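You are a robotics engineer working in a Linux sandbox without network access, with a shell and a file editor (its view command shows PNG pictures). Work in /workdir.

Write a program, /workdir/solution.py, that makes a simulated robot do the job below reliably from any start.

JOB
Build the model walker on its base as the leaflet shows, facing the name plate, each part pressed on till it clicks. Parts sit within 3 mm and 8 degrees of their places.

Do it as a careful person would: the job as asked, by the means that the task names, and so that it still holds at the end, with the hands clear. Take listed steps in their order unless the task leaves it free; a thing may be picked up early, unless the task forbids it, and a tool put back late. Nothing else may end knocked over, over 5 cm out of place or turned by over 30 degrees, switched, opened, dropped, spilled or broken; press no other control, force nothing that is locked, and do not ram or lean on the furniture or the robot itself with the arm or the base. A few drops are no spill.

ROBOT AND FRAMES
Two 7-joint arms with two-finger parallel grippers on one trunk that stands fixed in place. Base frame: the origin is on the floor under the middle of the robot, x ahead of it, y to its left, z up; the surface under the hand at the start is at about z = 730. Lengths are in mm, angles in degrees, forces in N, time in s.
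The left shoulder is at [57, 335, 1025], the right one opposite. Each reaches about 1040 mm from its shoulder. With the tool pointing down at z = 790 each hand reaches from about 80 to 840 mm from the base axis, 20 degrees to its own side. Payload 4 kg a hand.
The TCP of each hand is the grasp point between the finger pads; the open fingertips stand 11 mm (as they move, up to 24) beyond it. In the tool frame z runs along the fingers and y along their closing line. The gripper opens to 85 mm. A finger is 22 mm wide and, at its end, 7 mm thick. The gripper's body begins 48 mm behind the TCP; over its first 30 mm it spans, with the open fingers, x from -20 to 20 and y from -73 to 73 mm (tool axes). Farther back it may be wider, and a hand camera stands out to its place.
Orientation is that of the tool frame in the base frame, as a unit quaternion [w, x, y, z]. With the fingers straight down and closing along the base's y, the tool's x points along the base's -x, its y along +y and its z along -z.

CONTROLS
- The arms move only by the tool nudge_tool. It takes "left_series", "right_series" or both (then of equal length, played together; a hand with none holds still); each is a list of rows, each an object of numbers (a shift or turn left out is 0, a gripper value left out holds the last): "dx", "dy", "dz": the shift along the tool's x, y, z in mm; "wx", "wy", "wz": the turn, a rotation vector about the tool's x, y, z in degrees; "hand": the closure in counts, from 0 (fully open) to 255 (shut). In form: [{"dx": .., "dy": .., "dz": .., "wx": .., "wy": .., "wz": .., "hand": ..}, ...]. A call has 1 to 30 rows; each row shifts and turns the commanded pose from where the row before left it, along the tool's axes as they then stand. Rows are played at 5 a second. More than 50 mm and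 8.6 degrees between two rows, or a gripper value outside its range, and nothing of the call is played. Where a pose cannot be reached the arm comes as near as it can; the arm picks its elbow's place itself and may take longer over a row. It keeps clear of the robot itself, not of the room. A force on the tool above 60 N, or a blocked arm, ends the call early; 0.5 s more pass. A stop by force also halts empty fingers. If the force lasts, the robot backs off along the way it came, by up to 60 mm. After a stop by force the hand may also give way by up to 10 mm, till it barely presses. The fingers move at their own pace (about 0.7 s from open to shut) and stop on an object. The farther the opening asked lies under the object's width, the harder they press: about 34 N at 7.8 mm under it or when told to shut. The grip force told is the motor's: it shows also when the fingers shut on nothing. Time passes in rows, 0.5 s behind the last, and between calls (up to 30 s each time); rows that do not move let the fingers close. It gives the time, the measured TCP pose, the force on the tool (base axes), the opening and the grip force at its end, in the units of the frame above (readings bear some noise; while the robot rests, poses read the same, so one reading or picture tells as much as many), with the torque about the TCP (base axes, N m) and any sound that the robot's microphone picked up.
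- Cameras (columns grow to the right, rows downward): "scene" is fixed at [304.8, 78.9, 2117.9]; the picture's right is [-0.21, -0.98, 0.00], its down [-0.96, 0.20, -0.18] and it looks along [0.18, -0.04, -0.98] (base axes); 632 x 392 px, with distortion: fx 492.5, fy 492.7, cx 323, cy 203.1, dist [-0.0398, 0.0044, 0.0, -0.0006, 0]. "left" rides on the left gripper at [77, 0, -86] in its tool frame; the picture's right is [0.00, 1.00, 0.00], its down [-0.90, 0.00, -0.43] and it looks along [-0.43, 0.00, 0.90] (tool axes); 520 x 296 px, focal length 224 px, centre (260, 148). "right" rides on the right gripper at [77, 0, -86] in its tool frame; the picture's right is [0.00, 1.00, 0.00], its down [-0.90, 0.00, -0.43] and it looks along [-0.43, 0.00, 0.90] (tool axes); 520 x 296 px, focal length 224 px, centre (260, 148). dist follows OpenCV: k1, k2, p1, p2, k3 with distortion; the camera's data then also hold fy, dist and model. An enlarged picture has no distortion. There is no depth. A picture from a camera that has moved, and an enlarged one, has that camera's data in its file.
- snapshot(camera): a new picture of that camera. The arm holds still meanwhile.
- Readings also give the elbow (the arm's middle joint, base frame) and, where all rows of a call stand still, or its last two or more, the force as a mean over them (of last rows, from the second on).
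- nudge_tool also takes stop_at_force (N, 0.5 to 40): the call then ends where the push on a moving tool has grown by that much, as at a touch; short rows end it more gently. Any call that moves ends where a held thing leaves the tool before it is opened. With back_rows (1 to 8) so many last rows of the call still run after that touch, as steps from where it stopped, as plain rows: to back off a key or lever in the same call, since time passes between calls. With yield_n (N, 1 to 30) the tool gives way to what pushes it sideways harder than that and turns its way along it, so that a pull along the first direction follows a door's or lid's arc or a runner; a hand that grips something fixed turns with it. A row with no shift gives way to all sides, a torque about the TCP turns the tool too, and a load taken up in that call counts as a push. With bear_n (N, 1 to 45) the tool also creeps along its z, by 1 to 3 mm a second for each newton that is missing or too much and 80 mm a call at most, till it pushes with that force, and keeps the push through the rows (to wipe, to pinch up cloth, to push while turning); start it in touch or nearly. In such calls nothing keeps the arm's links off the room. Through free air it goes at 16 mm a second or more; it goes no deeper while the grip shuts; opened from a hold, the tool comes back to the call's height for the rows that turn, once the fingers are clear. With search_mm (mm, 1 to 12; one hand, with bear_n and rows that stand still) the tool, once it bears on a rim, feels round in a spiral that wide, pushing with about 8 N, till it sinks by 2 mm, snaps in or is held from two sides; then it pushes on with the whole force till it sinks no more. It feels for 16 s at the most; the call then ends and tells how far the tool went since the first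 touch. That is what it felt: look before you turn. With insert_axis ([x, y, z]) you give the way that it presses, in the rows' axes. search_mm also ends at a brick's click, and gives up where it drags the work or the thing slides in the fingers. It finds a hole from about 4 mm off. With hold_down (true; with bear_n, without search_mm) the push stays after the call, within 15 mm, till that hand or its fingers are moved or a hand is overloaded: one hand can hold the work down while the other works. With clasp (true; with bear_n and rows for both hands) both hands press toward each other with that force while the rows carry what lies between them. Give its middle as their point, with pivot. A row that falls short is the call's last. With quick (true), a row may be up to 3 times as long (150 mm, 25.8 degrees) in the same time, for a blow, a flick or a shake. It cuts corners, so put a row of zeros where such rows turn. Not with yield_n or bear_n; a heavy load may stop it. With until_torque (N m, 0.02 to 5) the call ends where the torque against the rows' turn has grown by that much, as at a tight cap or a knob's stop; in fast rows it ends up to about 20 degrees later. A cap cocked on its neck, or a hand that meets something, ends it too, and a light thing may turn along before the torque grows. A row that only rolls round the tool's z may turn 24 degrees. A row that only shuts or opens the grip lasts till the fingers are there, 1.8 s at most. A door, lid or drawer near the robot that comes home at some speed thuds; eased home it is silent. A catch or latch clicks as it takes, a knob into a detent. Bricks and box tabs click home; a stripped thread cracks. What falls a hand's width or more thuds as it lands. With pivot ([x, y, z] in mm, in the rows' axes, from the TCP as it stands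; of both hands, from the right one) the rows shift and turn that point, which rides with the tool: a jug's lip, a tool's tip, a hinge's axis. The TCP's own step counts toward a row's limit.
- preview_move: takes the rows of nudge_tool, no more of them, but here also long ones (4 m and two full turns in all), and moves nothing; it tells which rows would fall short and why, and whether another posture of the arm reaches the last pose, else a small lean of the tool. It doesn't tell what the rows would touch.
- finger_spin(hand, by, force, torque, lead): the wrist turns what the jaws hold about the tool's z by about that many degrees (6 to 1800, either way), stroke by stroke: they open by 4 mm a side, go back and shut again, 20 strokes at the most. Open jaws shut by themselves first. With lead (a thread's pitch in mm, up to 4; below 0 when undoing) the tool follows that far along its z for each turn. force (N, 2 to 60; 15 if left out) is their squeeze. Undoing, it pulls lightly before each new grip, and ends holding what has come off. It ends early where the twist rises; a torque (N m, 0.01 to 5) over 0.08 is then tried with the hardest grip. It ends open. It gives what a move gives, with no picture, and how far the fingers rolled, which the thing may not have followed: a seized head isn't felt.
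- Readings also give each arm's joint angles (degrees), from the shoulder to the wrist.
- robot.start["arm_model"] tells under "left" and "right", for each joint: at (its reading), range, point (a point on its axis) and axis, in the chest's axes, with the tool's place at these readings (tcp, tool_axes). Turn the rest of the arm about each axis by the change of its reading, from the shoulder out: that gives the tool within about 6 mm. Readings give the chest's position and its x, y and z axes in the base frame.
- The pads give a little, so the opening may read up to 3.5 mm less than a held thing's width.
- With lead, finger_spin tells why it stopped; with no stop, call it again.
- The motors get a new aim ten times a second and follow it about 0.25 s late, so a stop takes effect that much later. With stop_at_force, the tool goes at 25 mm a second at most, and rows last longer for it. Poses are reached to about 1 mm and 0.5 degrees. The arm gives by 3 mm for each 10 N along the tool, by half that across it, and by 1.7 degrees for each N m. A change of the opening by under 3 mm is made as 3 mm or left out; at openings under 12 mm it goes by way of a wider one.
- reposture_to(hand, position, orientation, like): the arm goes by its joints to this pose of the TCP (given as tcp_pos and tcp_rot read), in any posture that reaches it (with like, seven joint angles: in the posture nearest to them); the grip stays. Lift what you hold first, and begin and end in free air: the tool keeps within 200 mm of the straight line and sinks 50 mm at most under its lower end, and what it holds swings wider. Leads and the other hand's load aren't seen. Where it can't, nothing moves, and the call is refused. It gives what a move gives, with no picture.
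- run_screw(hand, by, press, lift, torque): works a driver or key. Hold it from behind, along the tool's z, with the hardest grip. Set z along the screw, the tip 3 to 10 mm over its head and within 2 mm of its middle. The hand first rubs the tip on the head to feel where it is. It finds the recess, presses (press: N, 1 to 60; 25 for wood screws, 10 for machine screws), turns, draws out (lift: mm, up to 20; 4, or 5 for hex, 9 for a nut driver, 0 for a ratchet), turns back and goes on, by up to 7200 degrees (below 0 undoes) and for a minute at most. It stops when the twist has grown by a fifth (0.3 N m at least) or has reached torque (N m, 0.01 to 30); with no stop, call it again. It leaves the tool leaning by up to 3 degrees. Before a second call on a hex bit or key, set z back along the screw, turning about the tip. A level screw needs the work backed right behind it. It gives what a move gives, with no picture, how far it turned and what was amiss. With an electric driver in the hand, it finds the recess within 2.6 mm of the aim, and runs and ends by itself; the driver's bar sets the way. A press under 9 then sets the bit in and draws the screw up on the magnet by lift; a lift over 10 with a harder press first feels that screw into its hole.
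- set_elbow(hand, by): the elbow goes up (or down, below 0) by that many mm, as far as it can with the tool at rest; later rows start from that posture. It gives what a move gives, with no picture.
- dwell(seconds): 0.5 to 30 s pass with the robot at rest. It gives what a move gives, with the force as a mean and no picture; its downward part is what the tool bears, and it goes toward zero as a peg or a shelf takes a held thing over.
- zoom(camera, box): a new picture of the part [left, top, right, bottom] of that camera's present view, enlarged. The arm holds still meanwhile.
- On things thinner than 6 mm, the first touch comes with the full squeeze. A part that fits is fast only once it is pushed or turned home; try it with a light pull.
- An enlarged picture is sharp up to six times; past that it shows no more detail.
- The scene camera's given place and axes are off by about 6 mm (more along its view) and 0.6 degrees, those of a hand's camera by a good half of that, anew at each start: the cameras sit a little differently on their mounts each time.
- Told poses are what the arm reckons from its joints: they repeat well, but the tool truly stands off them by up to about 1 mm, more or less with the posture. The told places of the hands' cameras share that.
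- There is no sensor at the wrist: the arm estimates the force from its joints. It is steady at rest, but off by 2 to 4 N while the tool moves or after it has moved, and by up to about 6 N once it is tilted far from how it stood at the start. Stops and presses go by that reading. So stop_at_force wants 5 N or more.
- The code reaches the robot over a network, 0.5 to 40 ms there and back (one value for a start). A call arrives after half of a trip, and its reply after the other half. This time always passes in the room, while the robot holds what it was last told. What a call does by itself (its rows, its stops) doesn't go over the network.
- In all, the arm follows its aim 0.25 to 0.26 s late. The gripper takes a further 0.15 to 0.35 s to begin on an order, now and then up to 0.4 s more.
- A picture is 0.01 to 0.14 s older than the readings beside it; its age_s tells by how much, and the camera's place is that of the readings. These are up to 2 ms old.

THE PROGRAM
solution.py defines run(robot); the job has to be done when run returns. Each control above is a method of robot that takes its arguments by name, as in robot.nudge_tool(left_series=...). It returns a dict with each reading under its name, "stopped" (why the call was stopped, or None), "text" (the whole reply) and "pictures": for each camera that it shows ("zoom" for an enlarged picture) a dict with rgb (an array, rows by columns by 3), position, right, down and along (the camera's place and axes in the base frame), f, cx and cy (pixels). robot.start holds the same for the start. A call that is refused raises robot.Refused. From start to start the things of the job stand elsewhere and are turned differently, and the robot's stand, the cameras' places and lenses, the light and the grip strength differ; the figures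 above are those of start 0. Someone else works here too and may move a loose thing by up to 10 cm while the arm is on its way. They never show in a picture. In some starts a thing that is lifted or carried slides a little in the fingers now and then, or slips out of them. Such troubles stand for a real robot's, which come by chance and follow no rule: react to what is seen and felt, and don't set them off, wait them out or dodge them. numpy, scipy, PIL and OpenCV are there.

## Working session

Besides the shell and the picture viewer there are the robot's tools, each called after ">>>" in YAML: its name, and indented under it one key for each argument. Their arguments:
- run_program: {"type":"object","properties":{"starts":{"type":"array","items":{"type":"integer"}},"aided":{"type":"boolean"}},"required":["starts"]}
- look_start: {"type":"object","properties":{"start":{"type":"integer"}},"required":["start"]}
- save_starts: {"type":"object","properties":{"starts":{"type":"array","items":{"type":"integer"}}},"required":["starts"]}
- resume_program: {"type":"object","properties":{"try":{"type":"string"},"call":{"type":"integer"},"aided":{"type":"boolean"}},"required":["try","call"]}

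Start 0 reads:
time_s: 0.0
left_tcp_pos: [547.9, 321.9, 972.8]
left_tcp_rot: [0.0, 0.0, 1.0, 0.001]
left_wrist_force: [0.0, 0.0, 0.0]
left_moment: [0.0, 0.0, 0.0]
left_finger_gap: 85.2
left_gripper_force: 0.1
left_joint angles: [-33.0, 42.1, -63.5, 82.4, 37.8, 78.6, 148.2]
left_elbow: [288.1, 488.8, 1340.8]
right_tcp_pos: [506.8, -194.2, 1046.5]
right_tcp_rot: [0.0, -0.001, 1.0, 0.0]
right_wrist_force: [0.0, 0.0, 0.0]
right_moment: [0.0, 0.0, 0.0]
right_finger_gap: 85.2
right_gripper_force: 0.1
right_joint angles: [-12.3, 29.4, -48.7, 77.5, 21.8, 82.7, 144.6]
right_elbow: [256.0, -379.9, 1394.1]
chest position: [0.1, -0.2, 1024.8]
chest axes: [[1.0, 0.0004, 0.0], [-0.0004, 1.0, 0.0], [0.0, 0.0, 1.0]]
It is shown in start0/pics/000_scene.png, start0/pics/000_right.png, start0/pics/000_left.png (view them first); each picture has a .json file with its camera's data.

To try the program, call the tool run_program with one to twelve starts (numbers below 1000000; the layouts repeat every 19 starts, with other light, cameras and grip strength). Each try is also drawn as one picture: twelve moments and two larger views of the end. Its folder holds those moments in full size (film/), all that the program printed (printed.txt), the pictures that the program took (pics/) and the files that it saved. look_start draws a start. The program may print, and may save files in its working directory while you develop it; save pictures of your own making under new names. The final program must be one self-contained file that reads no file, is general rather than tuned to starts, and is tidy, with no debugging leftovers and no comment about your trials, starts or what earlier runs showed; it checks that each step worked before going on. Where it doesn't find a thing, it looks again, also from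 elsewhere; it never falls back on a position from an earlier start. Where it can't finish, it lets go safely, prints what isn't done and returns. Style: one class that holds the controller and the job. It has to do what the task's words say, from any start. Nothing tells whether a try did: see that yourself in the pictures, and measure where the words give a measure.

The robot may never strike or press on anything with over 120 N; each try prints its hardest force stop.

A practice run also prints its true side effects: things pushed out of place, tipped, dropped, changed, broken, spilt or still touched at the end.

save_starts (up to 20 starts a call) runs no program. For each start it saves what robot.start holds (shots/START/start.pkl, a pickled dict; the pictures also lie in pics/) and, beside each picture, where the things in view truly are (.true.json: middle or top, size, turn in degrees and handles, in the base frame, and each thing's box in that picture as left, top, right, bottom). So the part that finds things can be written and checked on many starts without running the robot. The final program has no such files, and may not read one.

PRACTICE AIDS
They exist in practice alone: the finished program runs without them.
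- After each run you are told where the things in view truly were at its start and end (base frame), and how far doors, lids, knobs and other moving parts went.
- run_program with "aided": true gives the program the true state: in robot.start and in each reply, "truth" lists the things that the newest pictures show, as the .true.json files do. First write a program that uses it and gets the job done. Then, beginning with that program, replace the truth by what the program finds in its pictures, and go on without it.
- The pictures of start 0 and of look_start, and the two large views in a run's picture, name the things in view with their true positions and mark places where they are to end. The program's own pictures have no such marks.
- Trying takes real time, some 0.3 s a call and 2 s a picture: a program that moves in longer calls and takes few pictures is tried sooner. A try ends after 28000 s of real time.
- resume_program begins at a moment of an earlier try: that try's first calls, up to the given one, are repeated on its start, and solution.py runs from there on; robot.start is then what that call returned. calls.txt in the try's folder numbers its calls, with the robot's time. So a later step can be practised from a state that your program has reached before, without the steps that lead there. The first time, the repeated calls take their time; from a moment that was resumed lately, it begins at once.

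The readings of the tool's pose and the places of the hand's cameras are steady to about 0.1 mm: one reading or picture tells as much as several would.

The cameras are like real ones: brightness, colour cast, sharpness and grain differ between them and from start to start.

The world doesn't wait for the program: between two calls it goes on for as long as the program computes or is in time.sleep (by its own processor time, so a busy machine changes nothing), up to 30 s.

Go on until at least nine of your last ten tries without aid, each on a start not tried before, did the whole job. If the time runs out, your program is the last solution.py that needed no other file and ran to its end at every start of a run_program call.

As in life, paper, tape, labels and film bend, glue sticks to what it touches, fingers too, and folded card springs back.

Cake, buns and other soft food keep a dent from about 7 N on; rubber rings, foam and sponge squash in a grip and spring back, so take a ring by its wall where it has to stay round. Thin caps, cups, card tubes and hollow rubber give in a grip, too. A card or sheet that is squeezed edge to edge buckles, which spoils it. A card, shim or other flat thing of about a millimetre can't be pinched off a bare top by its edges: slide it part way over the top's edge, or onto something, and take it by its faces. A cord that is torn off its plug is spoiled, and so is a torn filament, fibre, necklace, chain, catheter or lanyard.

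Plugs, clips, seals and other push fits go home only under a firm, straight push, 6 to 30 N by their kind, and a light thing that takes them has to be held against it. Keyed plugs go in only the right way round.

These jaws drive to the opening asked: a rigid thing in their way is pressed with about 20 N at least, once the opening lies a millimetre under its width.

```bash
cd /workdir; ls -laR . | head -50; cat start0/pics/*.json; nproc; free -g; python3 -V; pip list 2>/dev/null
```

```text
.:
total 16
drwxr-xr-x  4 agent agent 4096 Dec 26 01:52 .
drwxr-xr-x 22 root  root  4096 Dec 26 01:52 ..
drwxr-xr-x  2 agent agent 4096 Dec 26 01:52 pics
drwxr-xr-x  3 agent agent 4096 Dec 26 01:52 start0

./pics:
total 8
drwxr-xr-x 2 agent agent 4096 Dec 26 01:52 .
drwxr-xr-x 4 agent agent 4096 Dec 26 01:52 ..

./start0:
total 12
drwxr-xr-x 3 agent agent 4096 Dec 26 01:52 .
drwxr-xr-x 4 agent agent 4096 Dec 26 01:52 ..
drwxr-xr-x 2 agent agent 4096 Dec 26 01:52 pics

./start0/pics:
total 932
drwxr-xr-x 2 agent agent   4096 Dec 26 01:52 .
drwxr-xr-x 3 agent agent   4096 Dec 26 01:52 ..
-rw-r--r-- 1 agent agent    193 Jan  1  1970 000_left.json
-rw-r--r-- 1 agent agent 255471 Jan  1  1970 000_left.png
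-rw-r--r-- 1 agent agent    192 Jan  1  1970 000_right.json
-rw-r--r-- 1 agent agent 234737 Jan  1  1970 000_right.png
-rw-r--r-- 1 agent agent    271 Jan  1  1970 000_scene.json
-rw-r--r-- 1 agent agent 438151 Jan  1  1970 000_scene.png
{"position": [470.6, 321.7, 1059.0], "right": [-0.0009, 1.0, 0.0004], "down": [0.9033, 0.0007, 0.4292], "along": [0.4292, 0.0008, -0.9033], "f": 223.9, "cx": 260.0, "cy": 148.0, "age_s": 0.032}{"position": [430.1, -194.8, 1132.9], "right": [-0.0027, 1.0, -0.001], "down": [0.9037, 0.0029, 0.428], "along": [0.428, 0.0002, -0.9037], "f": 223.9, "cx": 260.0, "cy": 148.0, "age_s": 0.044}{"position": [304.8, 78.9, 2117.9], "right": [-0.2076, -0.9782, 0.0], "down": [-0.962, 0.2041, -0.1813], "along": [0.1774, -0.0376, -0.9834], "f": 492.5, "cx": 323.0, "cy": 203.1, "fy": 492.7, "dist": [-0.0398, 0.0044, 0.0, -0.0006, 0], "model": "radial", "age_s": 0.078}2
               total        used        free      shared  buff/cache   available
Mem:               3           0           3           0           0           3
Swap:              0           0           0
Python 3.13.15
```

View /workdir/start0/pics/000_scene.png

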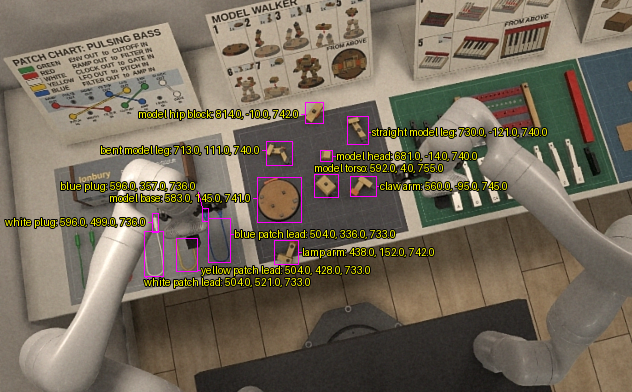

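View /workdir/start0/pics/000_right.png

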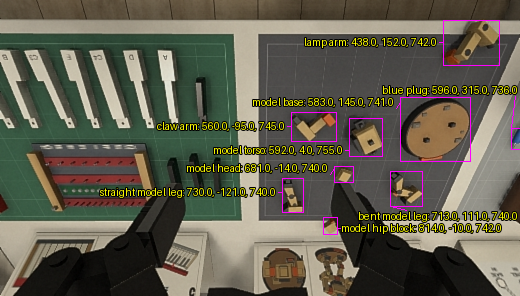

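View /workdir/start0/pics/000_left.png

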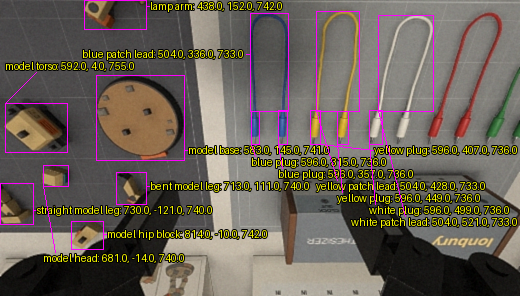

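>>> save_starts:
  starts: [0,1,2,3,4,5,6,7,8,9,10,11,12,13,14,15,16,17,18]

```text
shots/0: start.pkl, pics/000_scene.true.json, pics/000_right.true.json, pics/000_left.true.json
shots/1: start.pkl, pics/000_scene.true.json, pics/000_right.true.json, pics/000_left.true.json
shots/2: start.pkl, pics/000_scene.true.json, pics/000_right.true.json, pics/000_left.true.json
shots/3: start.pkl, pics/000_scene.true.json, pics/000_right.true.json, pics/000_left.true.json
shots/4: start.pkl, pics/000_scene.true.json, pics/000_right.true.json, pics/000_left.true.json
shots/5: start.pkl, pics/000_scene.true.json, pics/000_right.true.json, pics/000_left.true.json
shots/6: start.pkl, pics/000_scene.true.json, pics/000_right.true.json, pics/000_left.true.json
shots/7: start.pkl, pics/000_scene.true.json, pics/000_right.true.json, pics/000_left.true.json
shots/8: start.pkl, pics/000_scene.true.json, pics/000_right.true.json, pics/000_left.true.json
shots/9: start.pkl, pics/000_scene.true.json, pics/000_right.true.json, pics/000_left.true.json
shots/10: start.pkl, pics/000_scene.true.json, pics/000_right.true.json, pics/000_left.true.json
shots/11: start.pkl, pics/000_scene.true.json, pics/000_right.true.json, pics/000_left.true.json
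shots/12: start.pkl, pics/000_scene.true.json, pics/000_right.true.json, pics/000_left.true.json
shots/13: start.pkl, pics/000_scene.true.json, pics/000_right.true.json, pics/000_left.true.json
shots/14: start.pkl, pics/000_scene.true.json, pics/000_right.true.json, pics/000_left.true.json
shots/15: start.pkl, pics/000_scene.true.json, pics/000_right.true.json, pics/000_left.true.json
shots/16: start.pkl, pics/000_scene.true.json, pics/000_right.true.json, pics/000_left.true.json
shots/17: start.pkl, pics/000_scene.true.json, pics/000_right.true.json, pics/000_left.true.json
shots/18: start.pkl, pics/000_scene.true.json, pics/000_right.true.json, pics/000_left.true.json
```

```bash
cd /workdir; ls shots shots/0 shots/0/pics; cat shots/0/pics/000_scene.true.json; python3 -c "
import pickle
d=pickle.load(open('shots/0/start.pkl','rb'))
for k,v in d.items():
    if k!='pictures': print(k,repr(v))
print(d['pictures']['left'].keys())
import cv2,scipy,numpy; print(cv2.__version__,scipy.__version__,numpy.__version__)
"; which gcc g++ cc; python3 -c "import matplotlib"
```

```text
shots:
0
1
10
11
12
13
14
15
16
17
18
2
3
4
5
6
7
8
9

shots/0:
pics
start.pkl

shots/0/pics:
000_left.json
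000_left.png
000_left.true.json
000_right.json
000_right.png
000_right.true.json
000_scene.json
000_scene.png
000_scene.true.json
{"time_s": 0.0, "things": [{"name": "model base", "centre": [583.0, 145.0, 741.0], "size": [124.0, 124.0, 23.0], "yaw": 100.0, "tilt": 0, "foot_top_z": [730.0, 753.0], "box": [257, 177, 301, 222]}, {"name": "bent model leg", "centre": [713.0, 111.0, 740.0], "size": [24.0, 44.0, 79.0], "yaw": -125.0, "tilt": 94, "foot_top_z": [726.0, 755.0], "box": [266, 141, 292, 165]}, {"name": "straight model leg", "centre": [730.0, -121.0, 740.0], "size": [24.0, 42.0, 79.0], "yaw": -177.0, "tilt": 94, "foot_top_z": [726.0, 755.0], "box": [347, 116, 368, 144]}, {"name": "model hip block", "centre": [814.0, -10.0, 742.0], "size": [62.0, 28.0, 25.0], "yaw": -47.0, "tilt": 0, "foot_top_z": [730.0, 755.0], "box": [305, 102, 323, 123]}, {"name": "model torso", "centre": [592.0, 4.0, 755.0], "size": [76.0, 43.0, 51.0], "yaw": -148.0, "tilt": 0, "foot_top_z": [730.0, 781.0], "box": [314, 174, 338, 197]}, {"name": "claw arm", "centre": [560.0, -95.0, 745.0], "size": [34.0, 55.0, 58.0], "yaw": 132.0, "tilt": 99, "foot_top_z": [724.0, 766.0], "box": [350, 176, 376, 196]}, {"name": "lamp arm", "centre": [438.0, 152.0, 742.0], "size": [34.0, 50.0, 58.0], "yaw": 147.0, "tilt": 72, "foot_top_z": [716.0, 767.0], "box": [274, 240, 298, 264]}, {"name": "model head", "centre": [681.0, -14.0, 740.0], "size": [26.0, 28.0, 21.0], "yaw": 159.0, "tilt": 0, "foot_top_z": [730.0, 751.0], "box": [320, 150, 332, 161]}, {"name": "blue plug", "centre": [596.0, 315.0, 736.0], "size": [12.0, 12.0, 54.0], "yaw": -90.0, "tilt": 90, "foot_top_z": [730.0, 742.0]}, {"name": "blue plug", "centre": [596.0, 357.0, 736.0], "size": [12.0, 12.0, 54.0], "yaw": -90.0, "tilt": 90, "foot_top_z": [730.0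, 742.0], "box": [202, 208, 208, 221]}, {"name": "blue patch lead", "centre": [504.0, 336.0, 733.0], "corners": [[454.0, 351.0, 732.0], [451.0, 319.0, 732.0], [571.0, 315.0, 736.0], [571.0, 357.0, 736.0]], "top_z": 736.0, "box": [208, 218, 230, 262]}, {"name": "yellow plug", "centre": [596.0, 407.0, 736.0], "size": [12.0, 12.0, 54.0], "yaw": -90.0, "tilt": 90, "foot_top_z": [730.0, 742.0]}, {"name": "yellow patch lead", "centre": [504.0, 428.0, 733.0], "corners": [[449.0, 441.0, 732.0], [451.0, 411.0, 732.0], [571.0, 407.0, 736.0], [571.0, 449.0, 736.0]], "top_z": 736.0, "box": [176, 238, 197, 271]}, {"name": "yellow plug", "centre": [596.0, 449.0, 736.0], "size": [12.0, 12.0, 54.0], "yaw": -90.0, "tilt": 90, "foot_top_z": [730.0, 742.0]}, {"name": "white plug", "centre": [596.0, 499.0, 736.0], "size": [12.0, 12.0, 54.0], "yaw": -90.0, "tilt": 90, "foot_top_z": [730.0, 742.0], "box": [152, 213, 158, 232]}, {"name": "white patch lead", "centre": [504.0, 521.0, 733.0], "corners": [[455.0, 540.0, 732.0], [453.0, 505.0, 732.0], [571.0, 499.0, 736.0], [571.0, 541.0, 736.0]], "top_z": 736.0, "box": [144, 231, 163, 276]}]}stopped None
text 'time_s: 0.0\nleft_tcp_pos: [547.9, 321.9, 972.8]\nleft_tcp_rot: [0.0, 0.0, 1.0, 0.001]\nleft_wrist_force: [0.0, 0.0, 0.0]\nleft_moment: [0.0, 0.0, 0.0]\nleft_finger_gap: 85.2\nleft_gripper_force: 0.1\nleft_joint angles: [-33.0, 42.1, -63.5, 82.4, 37.8, 78.6, 148.2]\nleft_elbow: [288.1, 488.8, 1340.8]\nright_tcp_pos: [506.8, -194.2, 1046.5]\nright_tcp_rot: [0.0, -0.001, 1.0, 0.0]\nright_wrist_force: [0.0, 0.0, 0.0]\nright_moment: [0.0, 0.0, 0.0]\nright_finger_gap: 85.2\nright_gripper_force: 0.1\nright_joint angles: [-12.3, 29.4, -48.7, 77.5, 21.8, 82.7, 144.6]\nright_elbow: [256.0, -379.9, 1394.1]\nchest position: [0.1, -0.2, 1024.8]\nchest axes: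 [[1.0, 0.0004, 0.0], [-0.0004, 1.0, 0.0], [0.0, 0.0, 1.0]]'
time_s 0.0
left_tcp_pos [547.9, 321.9, 972.8]
left_tcp_rot [0.0, 0.0, 1.0, 0.001]
left_wrist_force [0.0, 0.0, 0.0]
left_moment [0.0, 0.0, 0.0]
left_finger_gap 85.2
left_gripper_force 0.1
left_joint angles [-33.0, 42.1, -63.5, 82.4, 37.8, 78.6, 148.2]
left_elbow [288.1, 488.8, 1340.8]
right_tcp_pos [506.8, -194.2, 1046.5]
right_tcp_rot [0.0, -0.001, 1.0, 0.0]
right_wrist_force [0.0, 0.0, 0.0]
right_moment [0.0, 0.0, 0.0]
right_finger_gap 85.2
right_gripper_force 0.1
right_joint angles [-12.3, 29.4, -48.7, 77.5, 21.8, 82.7, 144.6]
right_elbow [256.0, -379.9, 1394.1]
chest position [0.1, -0.2, 1024.8]
chest axes [[1.0, 0.0004, 0.0], [-0.0004, 1.0, 0.0], [0.0, 0.0, 1.0]]
arm_model {'left': {'at': [-32.99, 42.08, -63.48, 82.4, 37.8, 78.57, 148.23], 'range': [[-175.0, 175.0], [-126.0, 126.0], [-175.0, 175.0], [2.0, 145.0], [-175.0, 175.0], [-117.0, 117.0], [-175.0, 175.0]], 'point': [[60.0, 330.0, -128.4], [57.1, 334.5, 0.0], [171.9, 416.6, 156.2], [288.1, 488.7, 316.1], [459.7, 376.3, 278.6], [547.8, 321.4, 257.6], [547.8, 321.4, 90.1]], 'axis': [[0.0, 0.0, -1.0], [-0.5444, 0.8388, 0.0], [0.5621, 0.3648, 0.7423], [0.314, 0.7361, -0.5996], [0.8328, -0.5168, -0.1984], [0.5275, 0.8495, 0.0014], [0.0005, 0.0013, -1.0]], 'slides': [False, False, False, False, False, False, False], 'tcp': [547.9, 321.6, -51.9], 'tool_axes': [[-1.0, 0.0012, -0.0005], [0.0012, 1.0, 0.0013], [0.0005, 0.0013, -1.0]]}, 'right': {'at': [-12.28, 29.4, -48.73, 77.49, 21.84, 82.71, 144.61], 'range': [[-175.0, 175.0], [-126.0, 126.0], [-175.0, 175.0], [2.0, 145.0], [-175.0, 175.0], [-117.0, 117.0], [-175.0, 175.0]], 'point': [[60.0, -330.0, -128.4], [58.9, -335.3, 0.0], [158.4, -363.4, 183.3], [256.2, -380.4, 368.9], [421.4, -255.5, 344.7], [506.9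, -194.5, 331.2], [506.7, -194.4, 163.7]], 'axis': [[0.0, 0.0, 1.0], [0.2126, 0.9771, 0.0], [-0.4797, 0.1044, -0.8712], [-0.4996, 0.7838, 0.369], [-0.8081, -0.5751, 0.1275], [-0.5798, 0.8147, 0.0001], [0.0006, 0.0003, 1.0]], 'slides': [False, False, False, False, False, False, False], 'tcp': [506.6, -194.4, 21.7], 'tool_axes': [[-1.0, -0.0008, 0.0006], [-0.0008, 1.0, -0.0003], [-0.0006, -0.0003, -1.0]]}}
dict_keys(['position', 'right', 'down', 'along', 'f', 'cx', 'cy', 'age_s', 'rgb'])
4.12.0 1.16.1 2.3.5which: no gcc in (/usr/local/sbin:/usr/local/bin:/usr/sbin:/usr/bin:/sbin:/bin)
which: no g++ in (/usr/local/sbin:/usr/local/bin:/usr/sbin:/usr/bin:/sbin:/bin)
which: no cc in (/usr/local/sbin:/usr/local/bin:/usr/sbin:/usr/bin:/sbin:/bin)
Traceback (most recent call last):
  File "<string>", line 1, in <module>
    import matplotlib
ModuleNotFoundError: No module named 'matplotlib'
```

```bash
cd /workdir; cat > /tmp/a.py <<'E'
import json,pickle,numpy as np,cv2
ims=[]
for s in range(19):
    d=pickle.load(open(f'shots/{s}/start.pkl','rb'))
    print('==',s,d['left_tcp_pos'],d['right_tcp_pos'],d['chest position'],d['pictures']['scene']['position'],d['pictures']['scene']['rgb'].shape,d['pictures']['left']['rgb'].shape,d['pictures']['left']['f'])
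    t=json.load(open(f'shots/{s}/pics/000_scene.true.json'))
    for th in t['things']:
        if 'model' in th['name'] or 'arm' in th['name']:
            print('  ',th['name'],th['centre'],th['size'],th['yaw'],th['tilt'],th['foot_top_z'])
    ims.append(cv2.resize(d['pictures']['scene']['rgb'][...,::-1],(632,392)))
ims.append(ims[0]*0)
for k in range(2):
    a=ims[k*10:k*10+10]+[ims[-1]]*2
    cv2.imwrite(f'/tmp/m{k}.png',np.vstack([np.hstack(a[i*3:i*3+3]) for i in range(4)]))
E
python3 /tmp/a.py
```

```text
== 0 [547.9, 321.9, 972.8] [506.8, -194.2, 1046.5] [0.1, -0.2, 1024.8] [ 304.8   78.9 2117.9] (392, 632, 3) (296, 520, 3) 223.9
   model base [583.0, 145.0, 741.0] [124.0, 124.0, 23.0] 100.0 0 [730.0, 753.0]
   bent model leg [713.0, 111.0, 740.0] [24.0, 44.0, 79.0] -125.0 94 [726.0, 755.0]
   straight model leg [730.0, -121.0, 740.0] [24.0, 42.0, 79.0] -177.0 94 [726.0, 755.0]
   model hip block [814.0, -10.0, 742.0] [62.0, 28.0, 25.0] -47.0 0 [730.0, 755.0]
   model torso [592.0, 4.0, 755.0] [76.0, 43.0, 51.0] -148.0 0 [730.0, 781.0]
   claw arm [560.0, -95.0, 745.0] [34.0, 55.0, 58.0] 132.0 99 [724.0, 766.0]
   lamp arm [438.0, 152.0, 742.0] [34.0, 50.0, 58.0] 147.0 72 [716.0, 767.0]
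   model head [681.0, -14.0, 740.0] [26.0, 28.0, 21.0] 159.0 0 [730.0, 751.0]
== 1 [499.8, 212.7, 1002.8] [488.9, -238.3, 981.3] [0.0, 0.1, 1024.8] [ 164.8    2.9 1666.5] (392, 632, 3) (296, 520, 3) 223.9
   model base [625.0, -17.0, 741.0] [124.0, 124.0, 23.0] 69.0 0 [730.0, 753.0]
   bent model leg [748.0, 64.0, 740.0] [24.0, 44.0, 79.0] 92.0 94 [726.0, 755.0]
   straight model leg [430.0, -87.0, 740.0] [24.0, 42.0, 79.0] -144.0 94 [726.0, 755.0]
   model hip block [702.0, 162.0, 742.0] [62.0, 28.0, 25.0] 150.0 0 [730.0, 755.0]
   model torso [579.0, -224.0, 755.0] [76.0, 43.0, 51.0] 16.0 0 [730.0, 781.0]
   claw arm [474.0, -220.0, 745.0] [34.0, 55.0, 58.0] 110.0 99 [724.0, 766.0]
   lamp arm [522.0, 182.0, 742.0] [34.0, 50.0, 58.0] 103.0 72 [716.0, 767.0]
   model head [597.0, 174.0, 740.0] [26.0, 28.0, 21.0] -168.0 0 [730.0, 751.0]
== 2 [480.0, 255.2, 1016.9] [533.5, -103.1, 1020.6] [0.0, -0.1, 1025.0] [ 399.7   61.9 1707.9] (392, 632, 3) (296, 520, 3) 223.9
   model base [691.0, 70.0, 741.0] [124.0, 124.0, 23.0] 92.0 0 [730.0, 753.0]
   bent model leg [433.0, -26.0, 740.0] [24.0, 44.0, 79.0] 173.0 94 [726.0, 755.0]
   straight model leg [685.0, 200.0, 740.0] [24.0, 42.0, 79.0] 152.0 94 [726.0, 755.0]
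   model hip block [731.0, 310.0, 742.0] [62.0, 28.0, 25.0] 115.0 0 [730.0, 755.0]
   model torso [554.0, 144.0, 755.0] [76.0, 43.0, 51.0] 52.0 0 [730.0, 781.0]
   claw arm [500.0, 276.0, 745.0] [34.0, 55.0, 58.0] 76.0 99 [724.0, 766.0]
   lamp arm [516.0, 62.0, 742.0] [34.0, 50.0, 58.0] -3.0 72 [716.0, 767.0]
   model head [421.0, 54.0, 740.0] [26.0, 28.0, 21.0] 45.0 0 [730.0, 751.0]
== 3 [481.3, 252.5, 1027.8] [501.0, -211.4, 989.7] [-0.1, -0.1, 1024.8] [3.7620e+02 1.1000e+00 1.7331e+03] (392, 632, 3) (296, 520, 3) 223.9
   model base [606.0, 84.0, 741.0] [124.0, 124.0, 23.0] 73.0 0 [730.0, 753.0]
   bent model leg [653.0, -193.0, 740.0] [24.0, 44.0, 79.0] 75.0 94 [726.0, 755.0]
   straight model leg [749.0, 110.0, 740.0] [24.0, 42.0, 79.0] -125.0 94 [726.0, 755.0]
   model hip block [406.0, -38.0, 742.0] [62.0, 28.0, 25.0] 148.0 0 [730.0, 755.0]
   model torso [518.0, -72.0, 755.0] [76.0, 43.0, 51.0] -15.0 0 [730.0, 781.0]
   claw arm [623.0, -82.0, 745.0] [34.0, 55.0, 58.0] 168.0 99 [724.0, 766.0]
   lamp arm [727.0, -25.0, 742.0] [34.0, 50.0, 58.0] -95.0 72 [716.0, 767.0]
   model head [433.0, -191.0, 740.0] [26.0, 28.0, 21.0] 35.0 0 [730.0, 751.0]
== 4 [454.1, 299.6, 1067.5] [513.5, -178.5, 1044.9] [0.1, -0.0, 1024.8] [ 356.6  -56.7 1745.2] (392, 632, 3) (296, 520, 3) 223.9
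   model base [446.0, -52.0, 741.0] [124.0, 124.0, 23.0] 76.0 0 [730.0, 753.0]
   bent model leg [488.0, 139.0, 740.0] [24.0, 44.0, 79.0] -23.0 94 [726.0, 755.0]
   straight model leg [695.0, 150.0, 740.0] [24.0, 42.0, 79.0] -139.0 94 [726.0, 755.0]
   model hip block [588.0, -121.0, 742.0] [62.0, 28.0, 25.0] 106.0 0 [730.0, 755.0]
   model torso [664.0, -35.0, 755.0] [76.0, 43.0, 51.0] 103.0 0 [730.0, 781.0]
   claw arm [710.0, 58.0, 745.0] [34.0, 55.0, 58.0] 167.0 99 [724.0, 766.0]
   lamp arm [510.0, 319.0, 742.0] [34.0, 50.0, 58.0] -172.0 72 [716.0, 767.0]
   model head [609.0, 121.0, 740.0] [26.0, 28.0, 21.0] 142.0 0 [730.0, 751.0]
== 5 [486.3, 242.5, 1006.0] [514.7, -174.6, 1002.8] [-0.0, -0.1, 1024.8] [ 378.3  -77.7 1739.6] (392, 632, 3) (296, 520, 3) 223.9
   model base [674.0, -19.0, 741.0] [124.0, 124.0, 23.0] -175.0 0 [730.0, 753.0]
   bent model leg [640.0, -158.0, 740.0] [24.0, 44.0, 79.0] -15.0 94 [726.0, 755.0]
   straight model leg [618.0, 145.0, 740.0] [24.0, 42.0, 79.0] 99.0 94 [726.0, 755.0]
   model hip block [530.0, -46.0, 742.0] [62.0, 28.0, 25.0] -132.0 0 [730.0, 755.0]
   model torso [500.0, -138.0, 755.0] [76.0, 43.0, 51.0] 36.0 0 [730.0, 781.0]
   claw arm [529.0, 69.0, 745.0] [34.0, 55.0, 58.0] -121.0 99 [724.0, 766.0]
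   lamp arm [432.0, 36.0, 742.0] [34.0, 50.0, 58.0] 149.0 72 [716.0, 767.0]
   model head [509.0, 178.0, 740.0] [26.0, 28.0, 21.0] -21.0 0 [730.0, 751.0]
== 6 [513.6, 360.2, 989.2] [441.4, -127.9, 1052.7] [0.1, -0.0, 1024.7] [ 291.7   43.5 1630.7] (392, 632, 3) (296, 520, 3) 223.9
   model base [610.0, 111.0, 741.0] [124.0, 124.0, 23.0] -99.0 0 [730.0, 753.0]
   bent model leg [457.0, 46.0, 740.0] [24.0, 44.0, 79.0] -28.0 94 [726.0, 755.0]
   straight model leg [728.0, 117.0, 740.0] [24.0, 42.0, 79.0] -103.0 94 [726.0, 755.0]
   model hip block [487.0, 159.0, 742.0] [62.0, 28.0, 25.0] 124.0 0 [730.0, 755.0]
   model torso [640.0, -111.0, 755.0] [76.0, 43.0, 51.0] -179.0 0 [730.0, 781.0]
   claw arm [487.0, 249.0, 745.0] [34.0, 55.0, 58.0] -109.0 99 [724.0, 766.0]
   lamp arm [615.0, 280.0, 742.0] [34.0, 50.0, 58.0] -130.0 72 [716.0, 767.0]
   model head [739.0, 296.0, 740.0] [26.0, 28.0, 21.0] -67.0 0 [730.0, 751.0]
== 7 [475.7, 262.5, 998.5] [443.9, -120.4, 1064.3] [0.0, -0.1, 1024.8] [ 312.1   30.3 1725.9] (392, 632, 3) (296, 520, 3) 223.9
   model base [578.0, 2.0, 741.0] [124.0, 124.0, 23.0] -77.0 0 [730.0, 753.0]
   bent model leg [567.0, -161.0, 740.0] [24.0, 44.0, 79.0] 6.0 94 [726.0, 755.0]
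   straight model leg [715.0, 136.0, 740.0] [24.0, 42.0, 79.0] -65.0 94 [726.0, 755.0]
   model hip block [623.0, 221.0, 742.0] [62.0, 28.0, 25.0] -156.0 0 [730.0, 755.0]
   model torso [702.0, -141.0, 755.0] [76.0, 43.0, 51.0] -60.0 0 [730.0, 781.0]
   claw arm [432.0, -1.0, 745.0] [34.0, 55.0, 58.0] 61.0 99 [724.0, 766.0]
   lamp arm [432.0, 153.0, 742.0] [34.0, 50.0, 58.0] 63.0 72 [716.0, 767.0]
   model head [431.0, -84.0, 740.0] [26.0, 28.0, 21.0] 75.0 0 [730.0, 751.0]
== 8 [454.5, 298.1, 1059.5] [432.2, -156.2, 1068.9] [0.0, 0.1, 1024.7] [ 375.6   36.5 1677.8] (392, 632, 3) (296, 520, 3) 223.9
   model base [591.0, 95.0, 741.0] [124.0, 124.0, 23.0] -57.0 0 [730.0, 753.0]
   bent model leg [534.0, -61.0, 740.0] [24.0, 44.0, 79.0] 160.0 94 [726.0, 755.0]
   straight model leg [748.0, 213.0, 740.0] [24.0, 42.0, 79.0] 61.0 94 [726.0, 755.0]
   model hip block [418.0, -158.0, 742.0] [62.0, 28.0, 25.0] -103.0 0 [730.0, 755.0]
   model torso [731.0, -173.0, 755.0] [76.0, 43.0, 51.0] -57.0 0 [730.0, 781.0]
   claw arm [627.0, -238.0, 745.0] [34.0, 55.0, 58.0] -125.0 99 [724.0, 766.0]
   lamp arm [753.0, 59.0, 742.0] [34.0, 50.0, 58.0] -35.0 72 [716.0, 767.0]
   model head [449.0, 21.0, 740.0] [26.0, 28.0, 21.0] 157.0 0 [730.0, 751.0]
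== 9 [500.3, 210.9, 971.1] [490.9, -231.1, 1007.4] [0.0, 0.0, 1024.9] [ 273.2  -27.5 1710.2] (392, 632, 3) (296, 520, 3) 223.9
   model base [649.0, 1.0, 741.0] [124.0, 124.0, 23.0] 89.0 0 [730.0, 753.0]
   bent model leg [478.0, -88.0, 740.0] [24.0, 44.0, 79.0] 151.0 94 [726.0, 755.0]
   straight model leg [543.0, 177.0, 740.0] [24.0, 42.0, 79.0] 171.0 94 [726.0, 755.0]
   model hip block [380.0, 189.0, 742.0] [62.0, 28.0, 25.0] -94.0 0 [730.0, 755.0]
   model torso [693.0, -259.0, 755.0] [76.0, 43.0, 51.0] 53.0 0 [730.0, 781.0]
   claw arm [432.0, -216.0, 745.0] [34.0, 55.0, 58.0] 168.0 99 [724.0, 766.0]
   lamp arm [482.0, -4.0, 742.0] [34.0, 50.0, 58.0] 170.0 72 [716.0, 767.0]
   model head [762.0, 163.0, 740.0] [26.0, 28.0, 21.0] -136.0 0 [730.0, 751.0]
== 10 [483.5, 248.1, 1075.5] [439.2, -135.9, 1051.3] [-0.1, -0.0, 1024.9] [ 394.    77.8 1723.4] (392, 632, 3) (296, 520, 3) 223.9
   model base [673.0, 186.0, 741.0] [124.0, 124.0, 23.0] -123.0 0 [730.0, 753.0]
   bent model leg [547.0, -165.0, 740.0] [24.0, 44.0, 79.0] -99.0 94 [726.0, 755.0]
   straight model leg [736.0, 37.0, 740.0] [24.0, 42.0, 79.0] -121.0 94 [726.0, 755.0]
   model hip block [730.0, -76.0, 742.0] [62.0, 28.0, 25.0] -179.0 0 [730.0, 755.0]
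   model torso [671.0, -149.0, 755.0] [76.0, 43.0, 51.0] -90.0 0 [730.0, 781.0]
   claw arm [542.0, -32.0, 745.0] [34.0, 55.0, 58.0] 116.0 99 [724.0, 766.0]
   lamp arm [495.0, 109.0, 742.0] [34.0, 50.0, 58.0] 85.0 72 [716.0, 767.0]
   model head [437.0, 209.0, 740.0] [26.0, 28.0, 21.0] 132.0 0 [730.0, 751.0]
== 11 [474.9, 264.2, 1056.7] [437.8, -141.2, 1051.6] [-0.1, 0.2, 1025.0] [ 262.3  225.9 2048.9] (392, 632, 3) (296, 520, 3) 223.9
   model base [716.0, 32.0, 741.0] [124.0, 124.0, 23.0] -79.0 0 [730.0, 753.0]
   bent model leg [719.0, -121.0, 740.0] [24.0, 44.0, 79.0] -170.0 94 [726.0, 755.0]
   straight model leg [458.0, 127.0, 740.0] [24.0, 42.0, 79.0] 55.0 94 [726.0, 755.0]
   model hip block [536.0, 5.0, 742.0] [62.0, 28.0, 25.0] -145.0 0 [730.0, 755.0]
   model torso [536.0, -111.0, 755.0] [76.0, 43.0, 51.0] 82.0 0 [730.0, 781.0]
   claw arm [652.0, -308.0, 745.0] [34.0, 55.0, 58.0] -120.0 99 [724.0, 766.0]
   lamp arm [554.0, 125.0, 742.0] [34.0, 50.0, 58.0] -165.0 72 [716.0, 767.0]
   model head [672.0, -230.0, 740.0] [26.0, 28.0, 21.0] -5.0 0 [730.0, 751.0]
== 12 [461.5, 286.7, 1016.7] [531.9, -109.7, 987.5] [0.2, -0.1, 1025.0] [ 319.5   52.9 1630.7] (392, 632, 3) (296, 520, 3) 223.9
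   model base [732.0, 77.0, 741.0] [124.0, 124.0, 23.0] 88.0 0 [730.0, 753.0]
   bent model leg [552.0, -180.0, 740.0] [24.0, 44.0, 79.0] -176.0 94 [726.0, 755.0]
   straight model leg [577.0, 177.0, 740.0] [24.0, 42.0, 79.0] -165.0 94 [726.0, 755.0]
   model hip block [534.0, -35.0, 742.0] [62.0, 28.0, 25.0] 122.0 0 [730.0, 755.0]
   model torso [688.0, -96.0, 755.0] [76.0, 43.0, 51.0] -43.0 0 [730.0, 781.0]
   claw arm [436.0, 167.0, 745.0] [34.0, 55.0, 58.0] 1.0 99 [724.0, 766.0]
   lamp arm [610.0, 266.0, 742.0] [34.0, 50.0, 58.0] 159.0 72 [716.0, 767.0]
   model head [519.0, 271.0, 740.0] [26.0, 28.0, 21.0] 147.0 0 [730.0, 751.0]
== 13 [491.5, 347.9, 1013.9] [433.1, -154.5, 1067.1] [0.0, -0.0, 1024.7] [ 287.2   76.2 1673.1] (392, 632, 3) (296, 520, 3) 223.9
   model base [576.0, 201.0, 741.0] [124.0, 124.0, 23.0] 100.0 0 [730.0, 753.0]
   bent model leg [570.0, -91.0, 740.0] [24.0, 44.0, 79.0] 139.0 94 [726.0, 755.0]
   straight model leg [766.0, 161.0, 740.0] [24.0, 42.0, 79.0] 52.0 94 [726.0, 755.0]
   model hip block [833.0, 45.0, 742.0] [62.0, 28.0, 25.0] 125.0 0 [730.0, 755.0]
   model torso [772.0, -182.0, 755.0] [76.0, 43.0, 51.0] 152.0 0 [730.0, 781.0]
   claw arm [418.0, 176.0, 745.0] [34.0, 55.0, 58.0] -158.0 100 [723.0, 767.0]
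   lamp arm [610.0, 29.0, 742.0] [34.0, 50.0, 58.0] -14.0 72 [716.0, 767.0]
   model head [531.0, 27.0, 740.0] [26.0, 28.0, 21.0] -42.0 0 [730.0, 751.0]
== 14 [504.1, 373.3, 993.3] [527.4, -129.9, 1015.0] [0.0, 0.1, 1024.8] [ 379.5  188.  1772.6] (392, 632, 3) (296, 520, 3) 223.9
   model base [727.0, -17.0, 741.0] [124.0, 124.0, 23.0] 45.0 0 [730.0, 753.0]
   bent model leg [545.0, 272.0, 740.0] [24.0, 44.0, 79.0] -105.0 94 [726.0, 755.0]
   straight model leg [738.0, 191.0, 740.0] [24.0, 42.0, 79.0] -103.0 94 [726.0, 755.0]
   model hip block [452.0, 16.0, 742.0] [62.0, 28.0, 25.0] -92.0 0 [730.0, 755.0]
   model torso [626.0, 128.0, 755.0] [76.0, 43.0, 51.0] -153.0 0 [730.0, 781.0]
   claw arm [553.0, -18.0, 745.0] [34.0, 55.0, 58.0] 21.0 99 [724.0, 766.0]
   lamp arm [463.0, 264.0, 742.0] [34.0, 50.0, 58.0] -70.0 72 [716.0, 767.0]
   model head [637.0, 230.0, 740.0] [26.0, 28.0, 21.0] -121.0 0 [730.0, 751.0]
== 15 [457.2, 293.1, 1076.7] [449.1, -98.2, 1035.7] [-0.1, -0.0, 1024.8] [ 445.7   44.5 1771.3] (392, 632, 3) (296, 520, 3) 223.9
   model base [725.0, 62.0, 741.0] [124.0, 124.0, 23.0] -41.0 0 [730.0, 753.0]
   bent model leg [574.0, 39.0, 740.0] [24.0, 44.0, 79.0] 145.0 94 [726.0, 755.0]
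   straight model leg [530.0, 177.0, 740.0] [24.0, 42.0, 79.0] -154.0 94 [726.0, 755.0]
   model hip block [461.0, 298.0, 742.0] [62.0, 28.0, 25.0] 64.0 0 [730.0, 755.0]
   model torso [683.0, -161.0, 755.0] [76.0, 43.0, 51.0] -124.0 0 [730.0, 781.0]
   claw arm [774.0, -120.0, 745.0] [34.0, 55.0, 58.0] -115.0 99 [724.0, 766.0]
   lamp arm [425.0, 138.0, 742.0] [34.0, 50.0, 58.0] 173.0 72 [716.0, 767.0]
   model head [678.0, 201.0, 740.0] [26.0, 28.0, 21.0] -96.0 0 [730.0, 751.0]
== 16 [502.3, 207.0, 1036.2] [434.2, -150.1, 1060.1] [-0.0, -0.1, 1024.6] [ 433.9   96.7 1743.7] (392, 632, 3) (296, 520, 3) 223.9
   model base [599.0, -15.0, 741.0] [124.0, 124.0, 23.0] -170.0 0 [730.0, 753.0]
   bent model leg [472.0, -76.0, 740.0] [24.0, 44.0, 79.0] 48.0 94 [726.0, 755.0]
   straight model leg [613.0, 211.0, 740.0] [24.0, 42.0, 79.0] -89.0 94 [726.0, 755.0]
   model hip block [606.0, -217.0, 742.0] [62.0, 28.0, 25.0] 68.0 0 [730.0, 755.0]
   model torso [453.0, -189.0, 755.0] [76.0, 43.0, 51.0] -87.0 0 [730.0, 781.0]
   claw arm [759.0, 51.0, 745.0] [34.0, 55.0, 58.0] -30.0 99 [724.0, 766.0]
   lamp arm [751.0, -100.0, 742.0] [34.0, 50.0, 58.0] 150.0 72 [716.0, 767.0]
   model head [403.0, 43.0, 740.0] [26.0, 28.0, 21.0] -121.0 0 [730.0, 751.0]
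== 17 [499.4, 213.7, 981.4] [420.7, -186.0, 1068.6] [0.1, 0.0, 1024.8] [ 222.7   78.7 1693.7] (392, 632, 3) (296, 520, 3) 223.9
   model base [662.0, -65.0, 741.0] [124.0, 124.0, 23.0] -82.0 0 [730.0, 753.0]
   bent model leg [663.0, 162.0, 740.0] [24.0, 44.0, 79.0] -5.0 94 [726.0, 755.0]
   straight model leg [651.0, 69.0, 740.0] [24.0, 42.0, 79.0] 112.0 94 [726.0, 755.0]
   model hip block [795.0, 1.0, 742.0] [62.0, 28.0, 25.0] 39.0 0 [730.0, 755.0]
   model torso [677.0, -214.0, 755.0] [76.0, 43.0, 51.0] -81.0 0 [730.0, 781.0]
   claw arm [485.0, -21.0, 745.0] [34.0, 55.0, 58.0] 90.0 99 [724.0, 766.0]
   lamp arm [477.0, 168.0, 742.0] [34.0, 50.0, 58.0] -23.0 72 [716.0, 767.0]
   model head [763.0, 93.0, 740.0] [26.0, 28.0, 21.0] 54.0 0 [730.0, 751.0]
== 18 [506.3, 197.1, 1041.5] [489.2, -237.5, 1027.0] [0.1, -0.1, 1025.0] [ 331.2  -97.3 1715.3] (392, 632, 3) (296, 520, 3) 223.9
   model base [684.0, 6.0, 741.0] [124.0, 124.0, 23.0] 17.0 0 [730.0, 753.0]
   bent model leg [638.0, -190.0, 740.0] [24.0, 44.0, 79.0] -92.0 94 [726.0, 755.0]
   straight model leg [552.0, -72.0, 740.0] [24.0, 42.0, 79.0] 125.0 94 [726.0, 755.0]
   model hip block [536.0, -246.0, 742.0] [62.0, 28.0, 25.0] -132.0 0 [730.0, 755.0]
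   model torso [726.0, -225.0, 755.0] [76.0, 43.0, 51.0] 125.0 0 [730.0, 781.0]
   claw arm [816.0, -101.0, 745.0] [34.0, 55.0, 58.0] 6.0 99 [724.0, 766.0]
   lamp arm [478.0, 70.0, 742.0] [34.0, 50.0, 58.0] -74.0 72 [716.0, 767.0]
   model head [573.0, 99.0, 740.0] [26.0, 28.0, 21.0] 110.0 0 [730.0, 751.0]
```

View /tmp/m0.png

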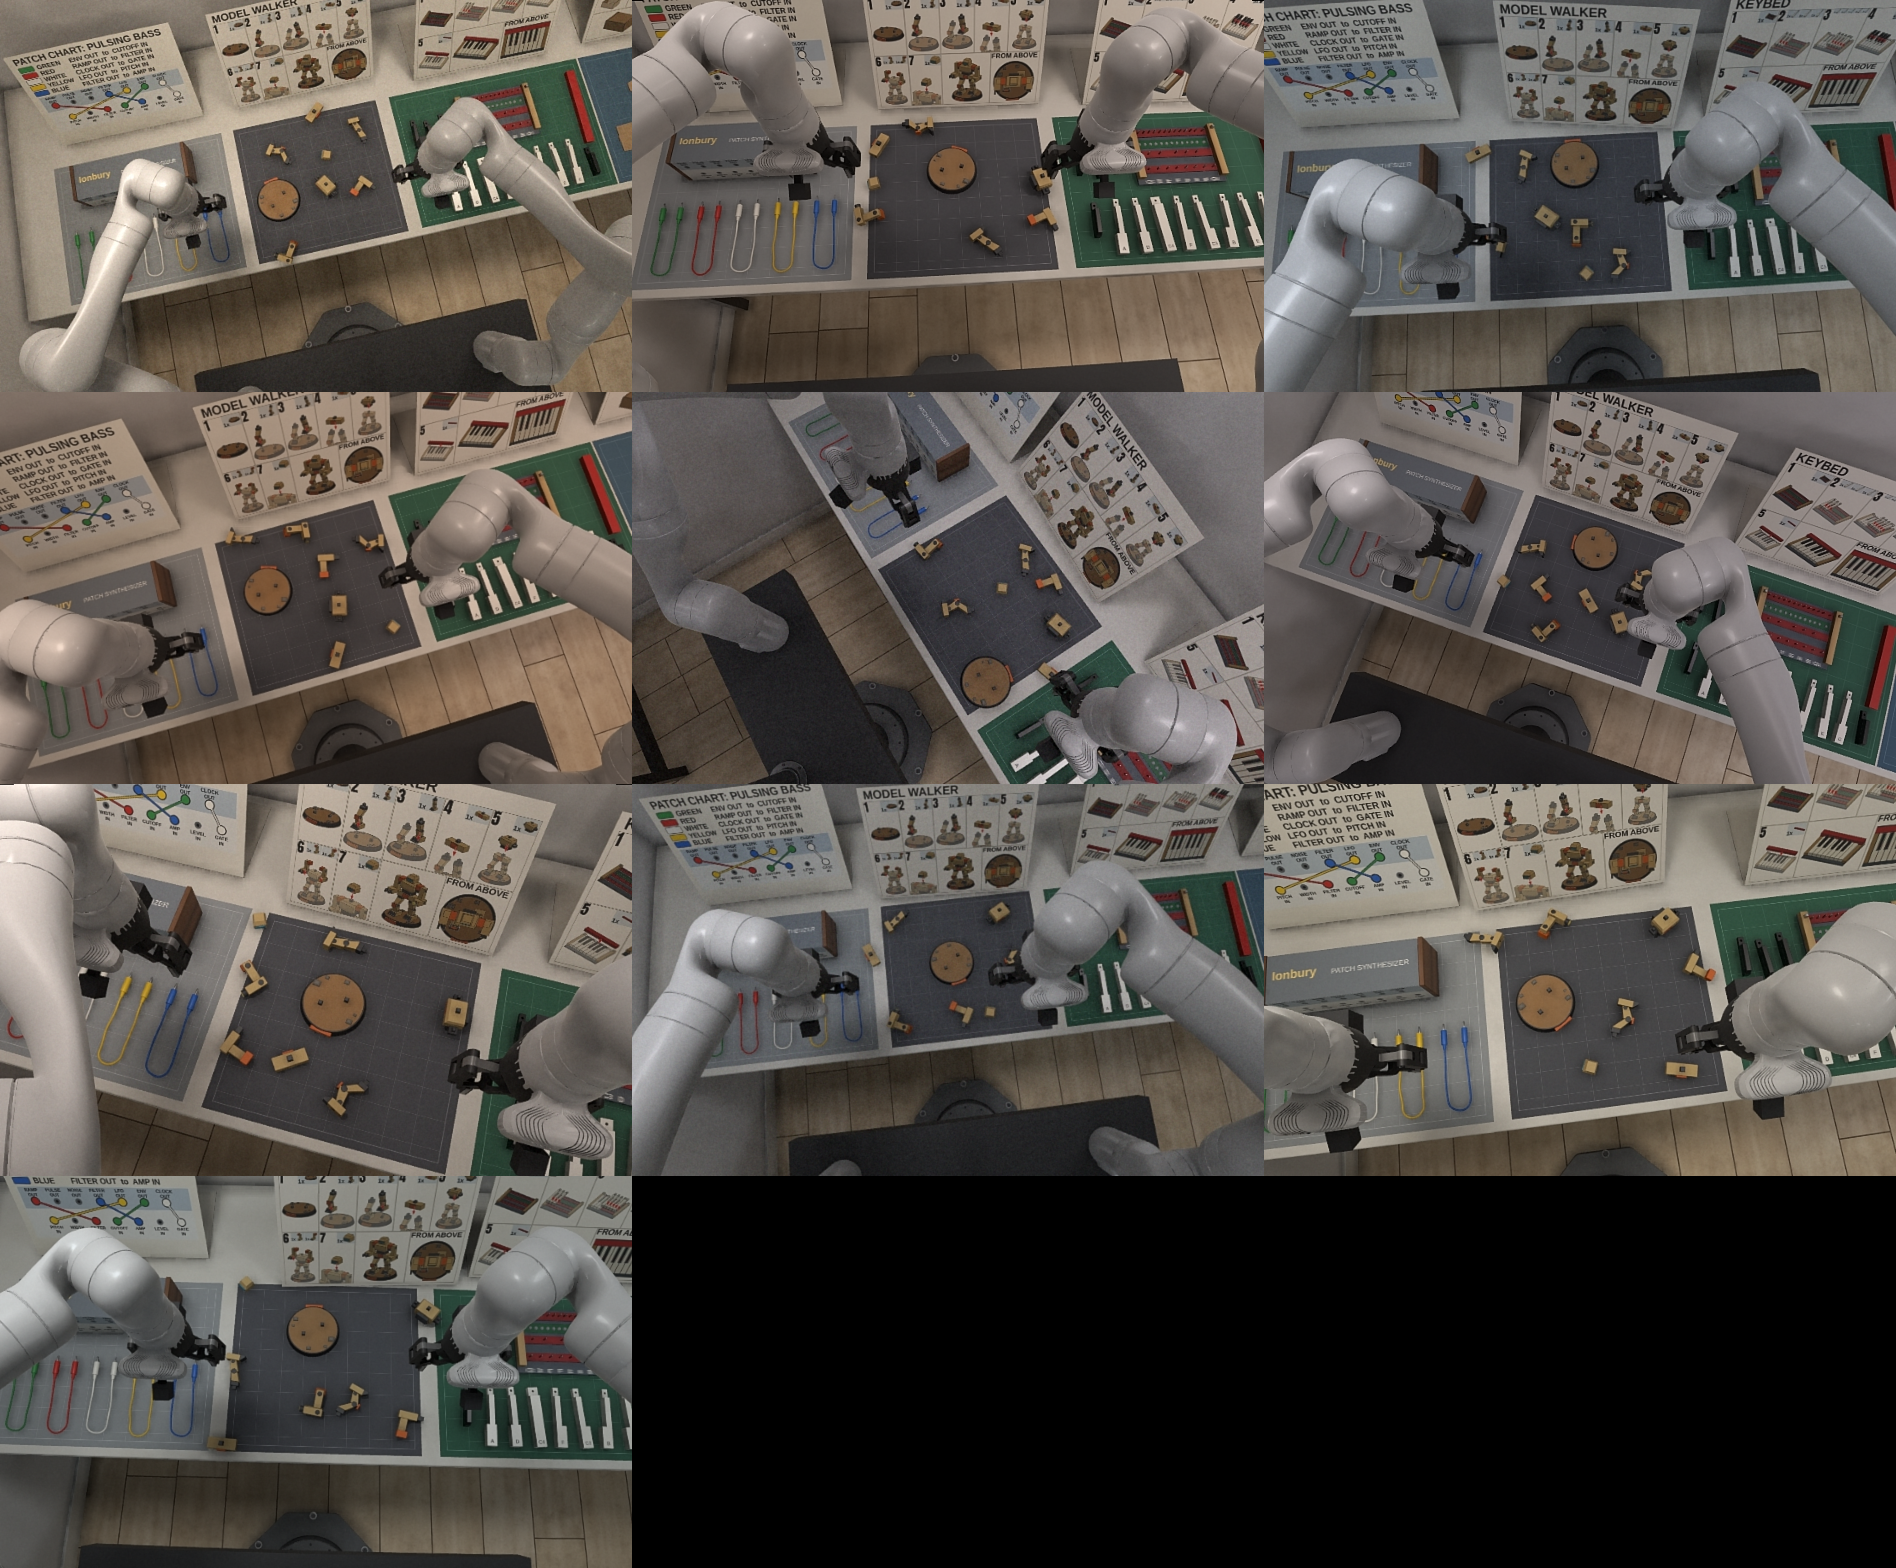

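```bash
cd /workdir; cat > solution.py <<'E'
import numpy as np, os, sys
def run(robot):
    print(os.getcwd(), os.listdir('.'), sys.version)
    print([k for k in robot.start]); print(robot.start.get('truth'))
    print(dir(robot))
    r=robot.zoom(camera='scene',box=[200,0,380,112]); print(r['text']); print({k:(v if k!='rgb' else v.shape) for k,v in r['pictures']['zoom'].items()})
    r=robot.zoom(camera='scene',box=[245,95,385,235])
    r=robot.zoom(camera='right',box=[280,100,390,210]); print({k:(v if k!='rgb' else v.shape) for k,v in r['pictures']['zoom'].items()})
    r=robot.zoom(camera='right',box=[390,90,477,170]); print({k:(v if k!='rgb' else v.shape) for k,v in r['pictures']['zoom'].items()})
    r=robot.nudge_tool(right_series=[{'dz':-10}]); print(r['text']); print(r.keys(), r['pictures'].keys())
    r=robot.preview_move(right_series=[{'dz':-10},{'dx':-900}]); print(r)
E
```

```text
(no output)
```

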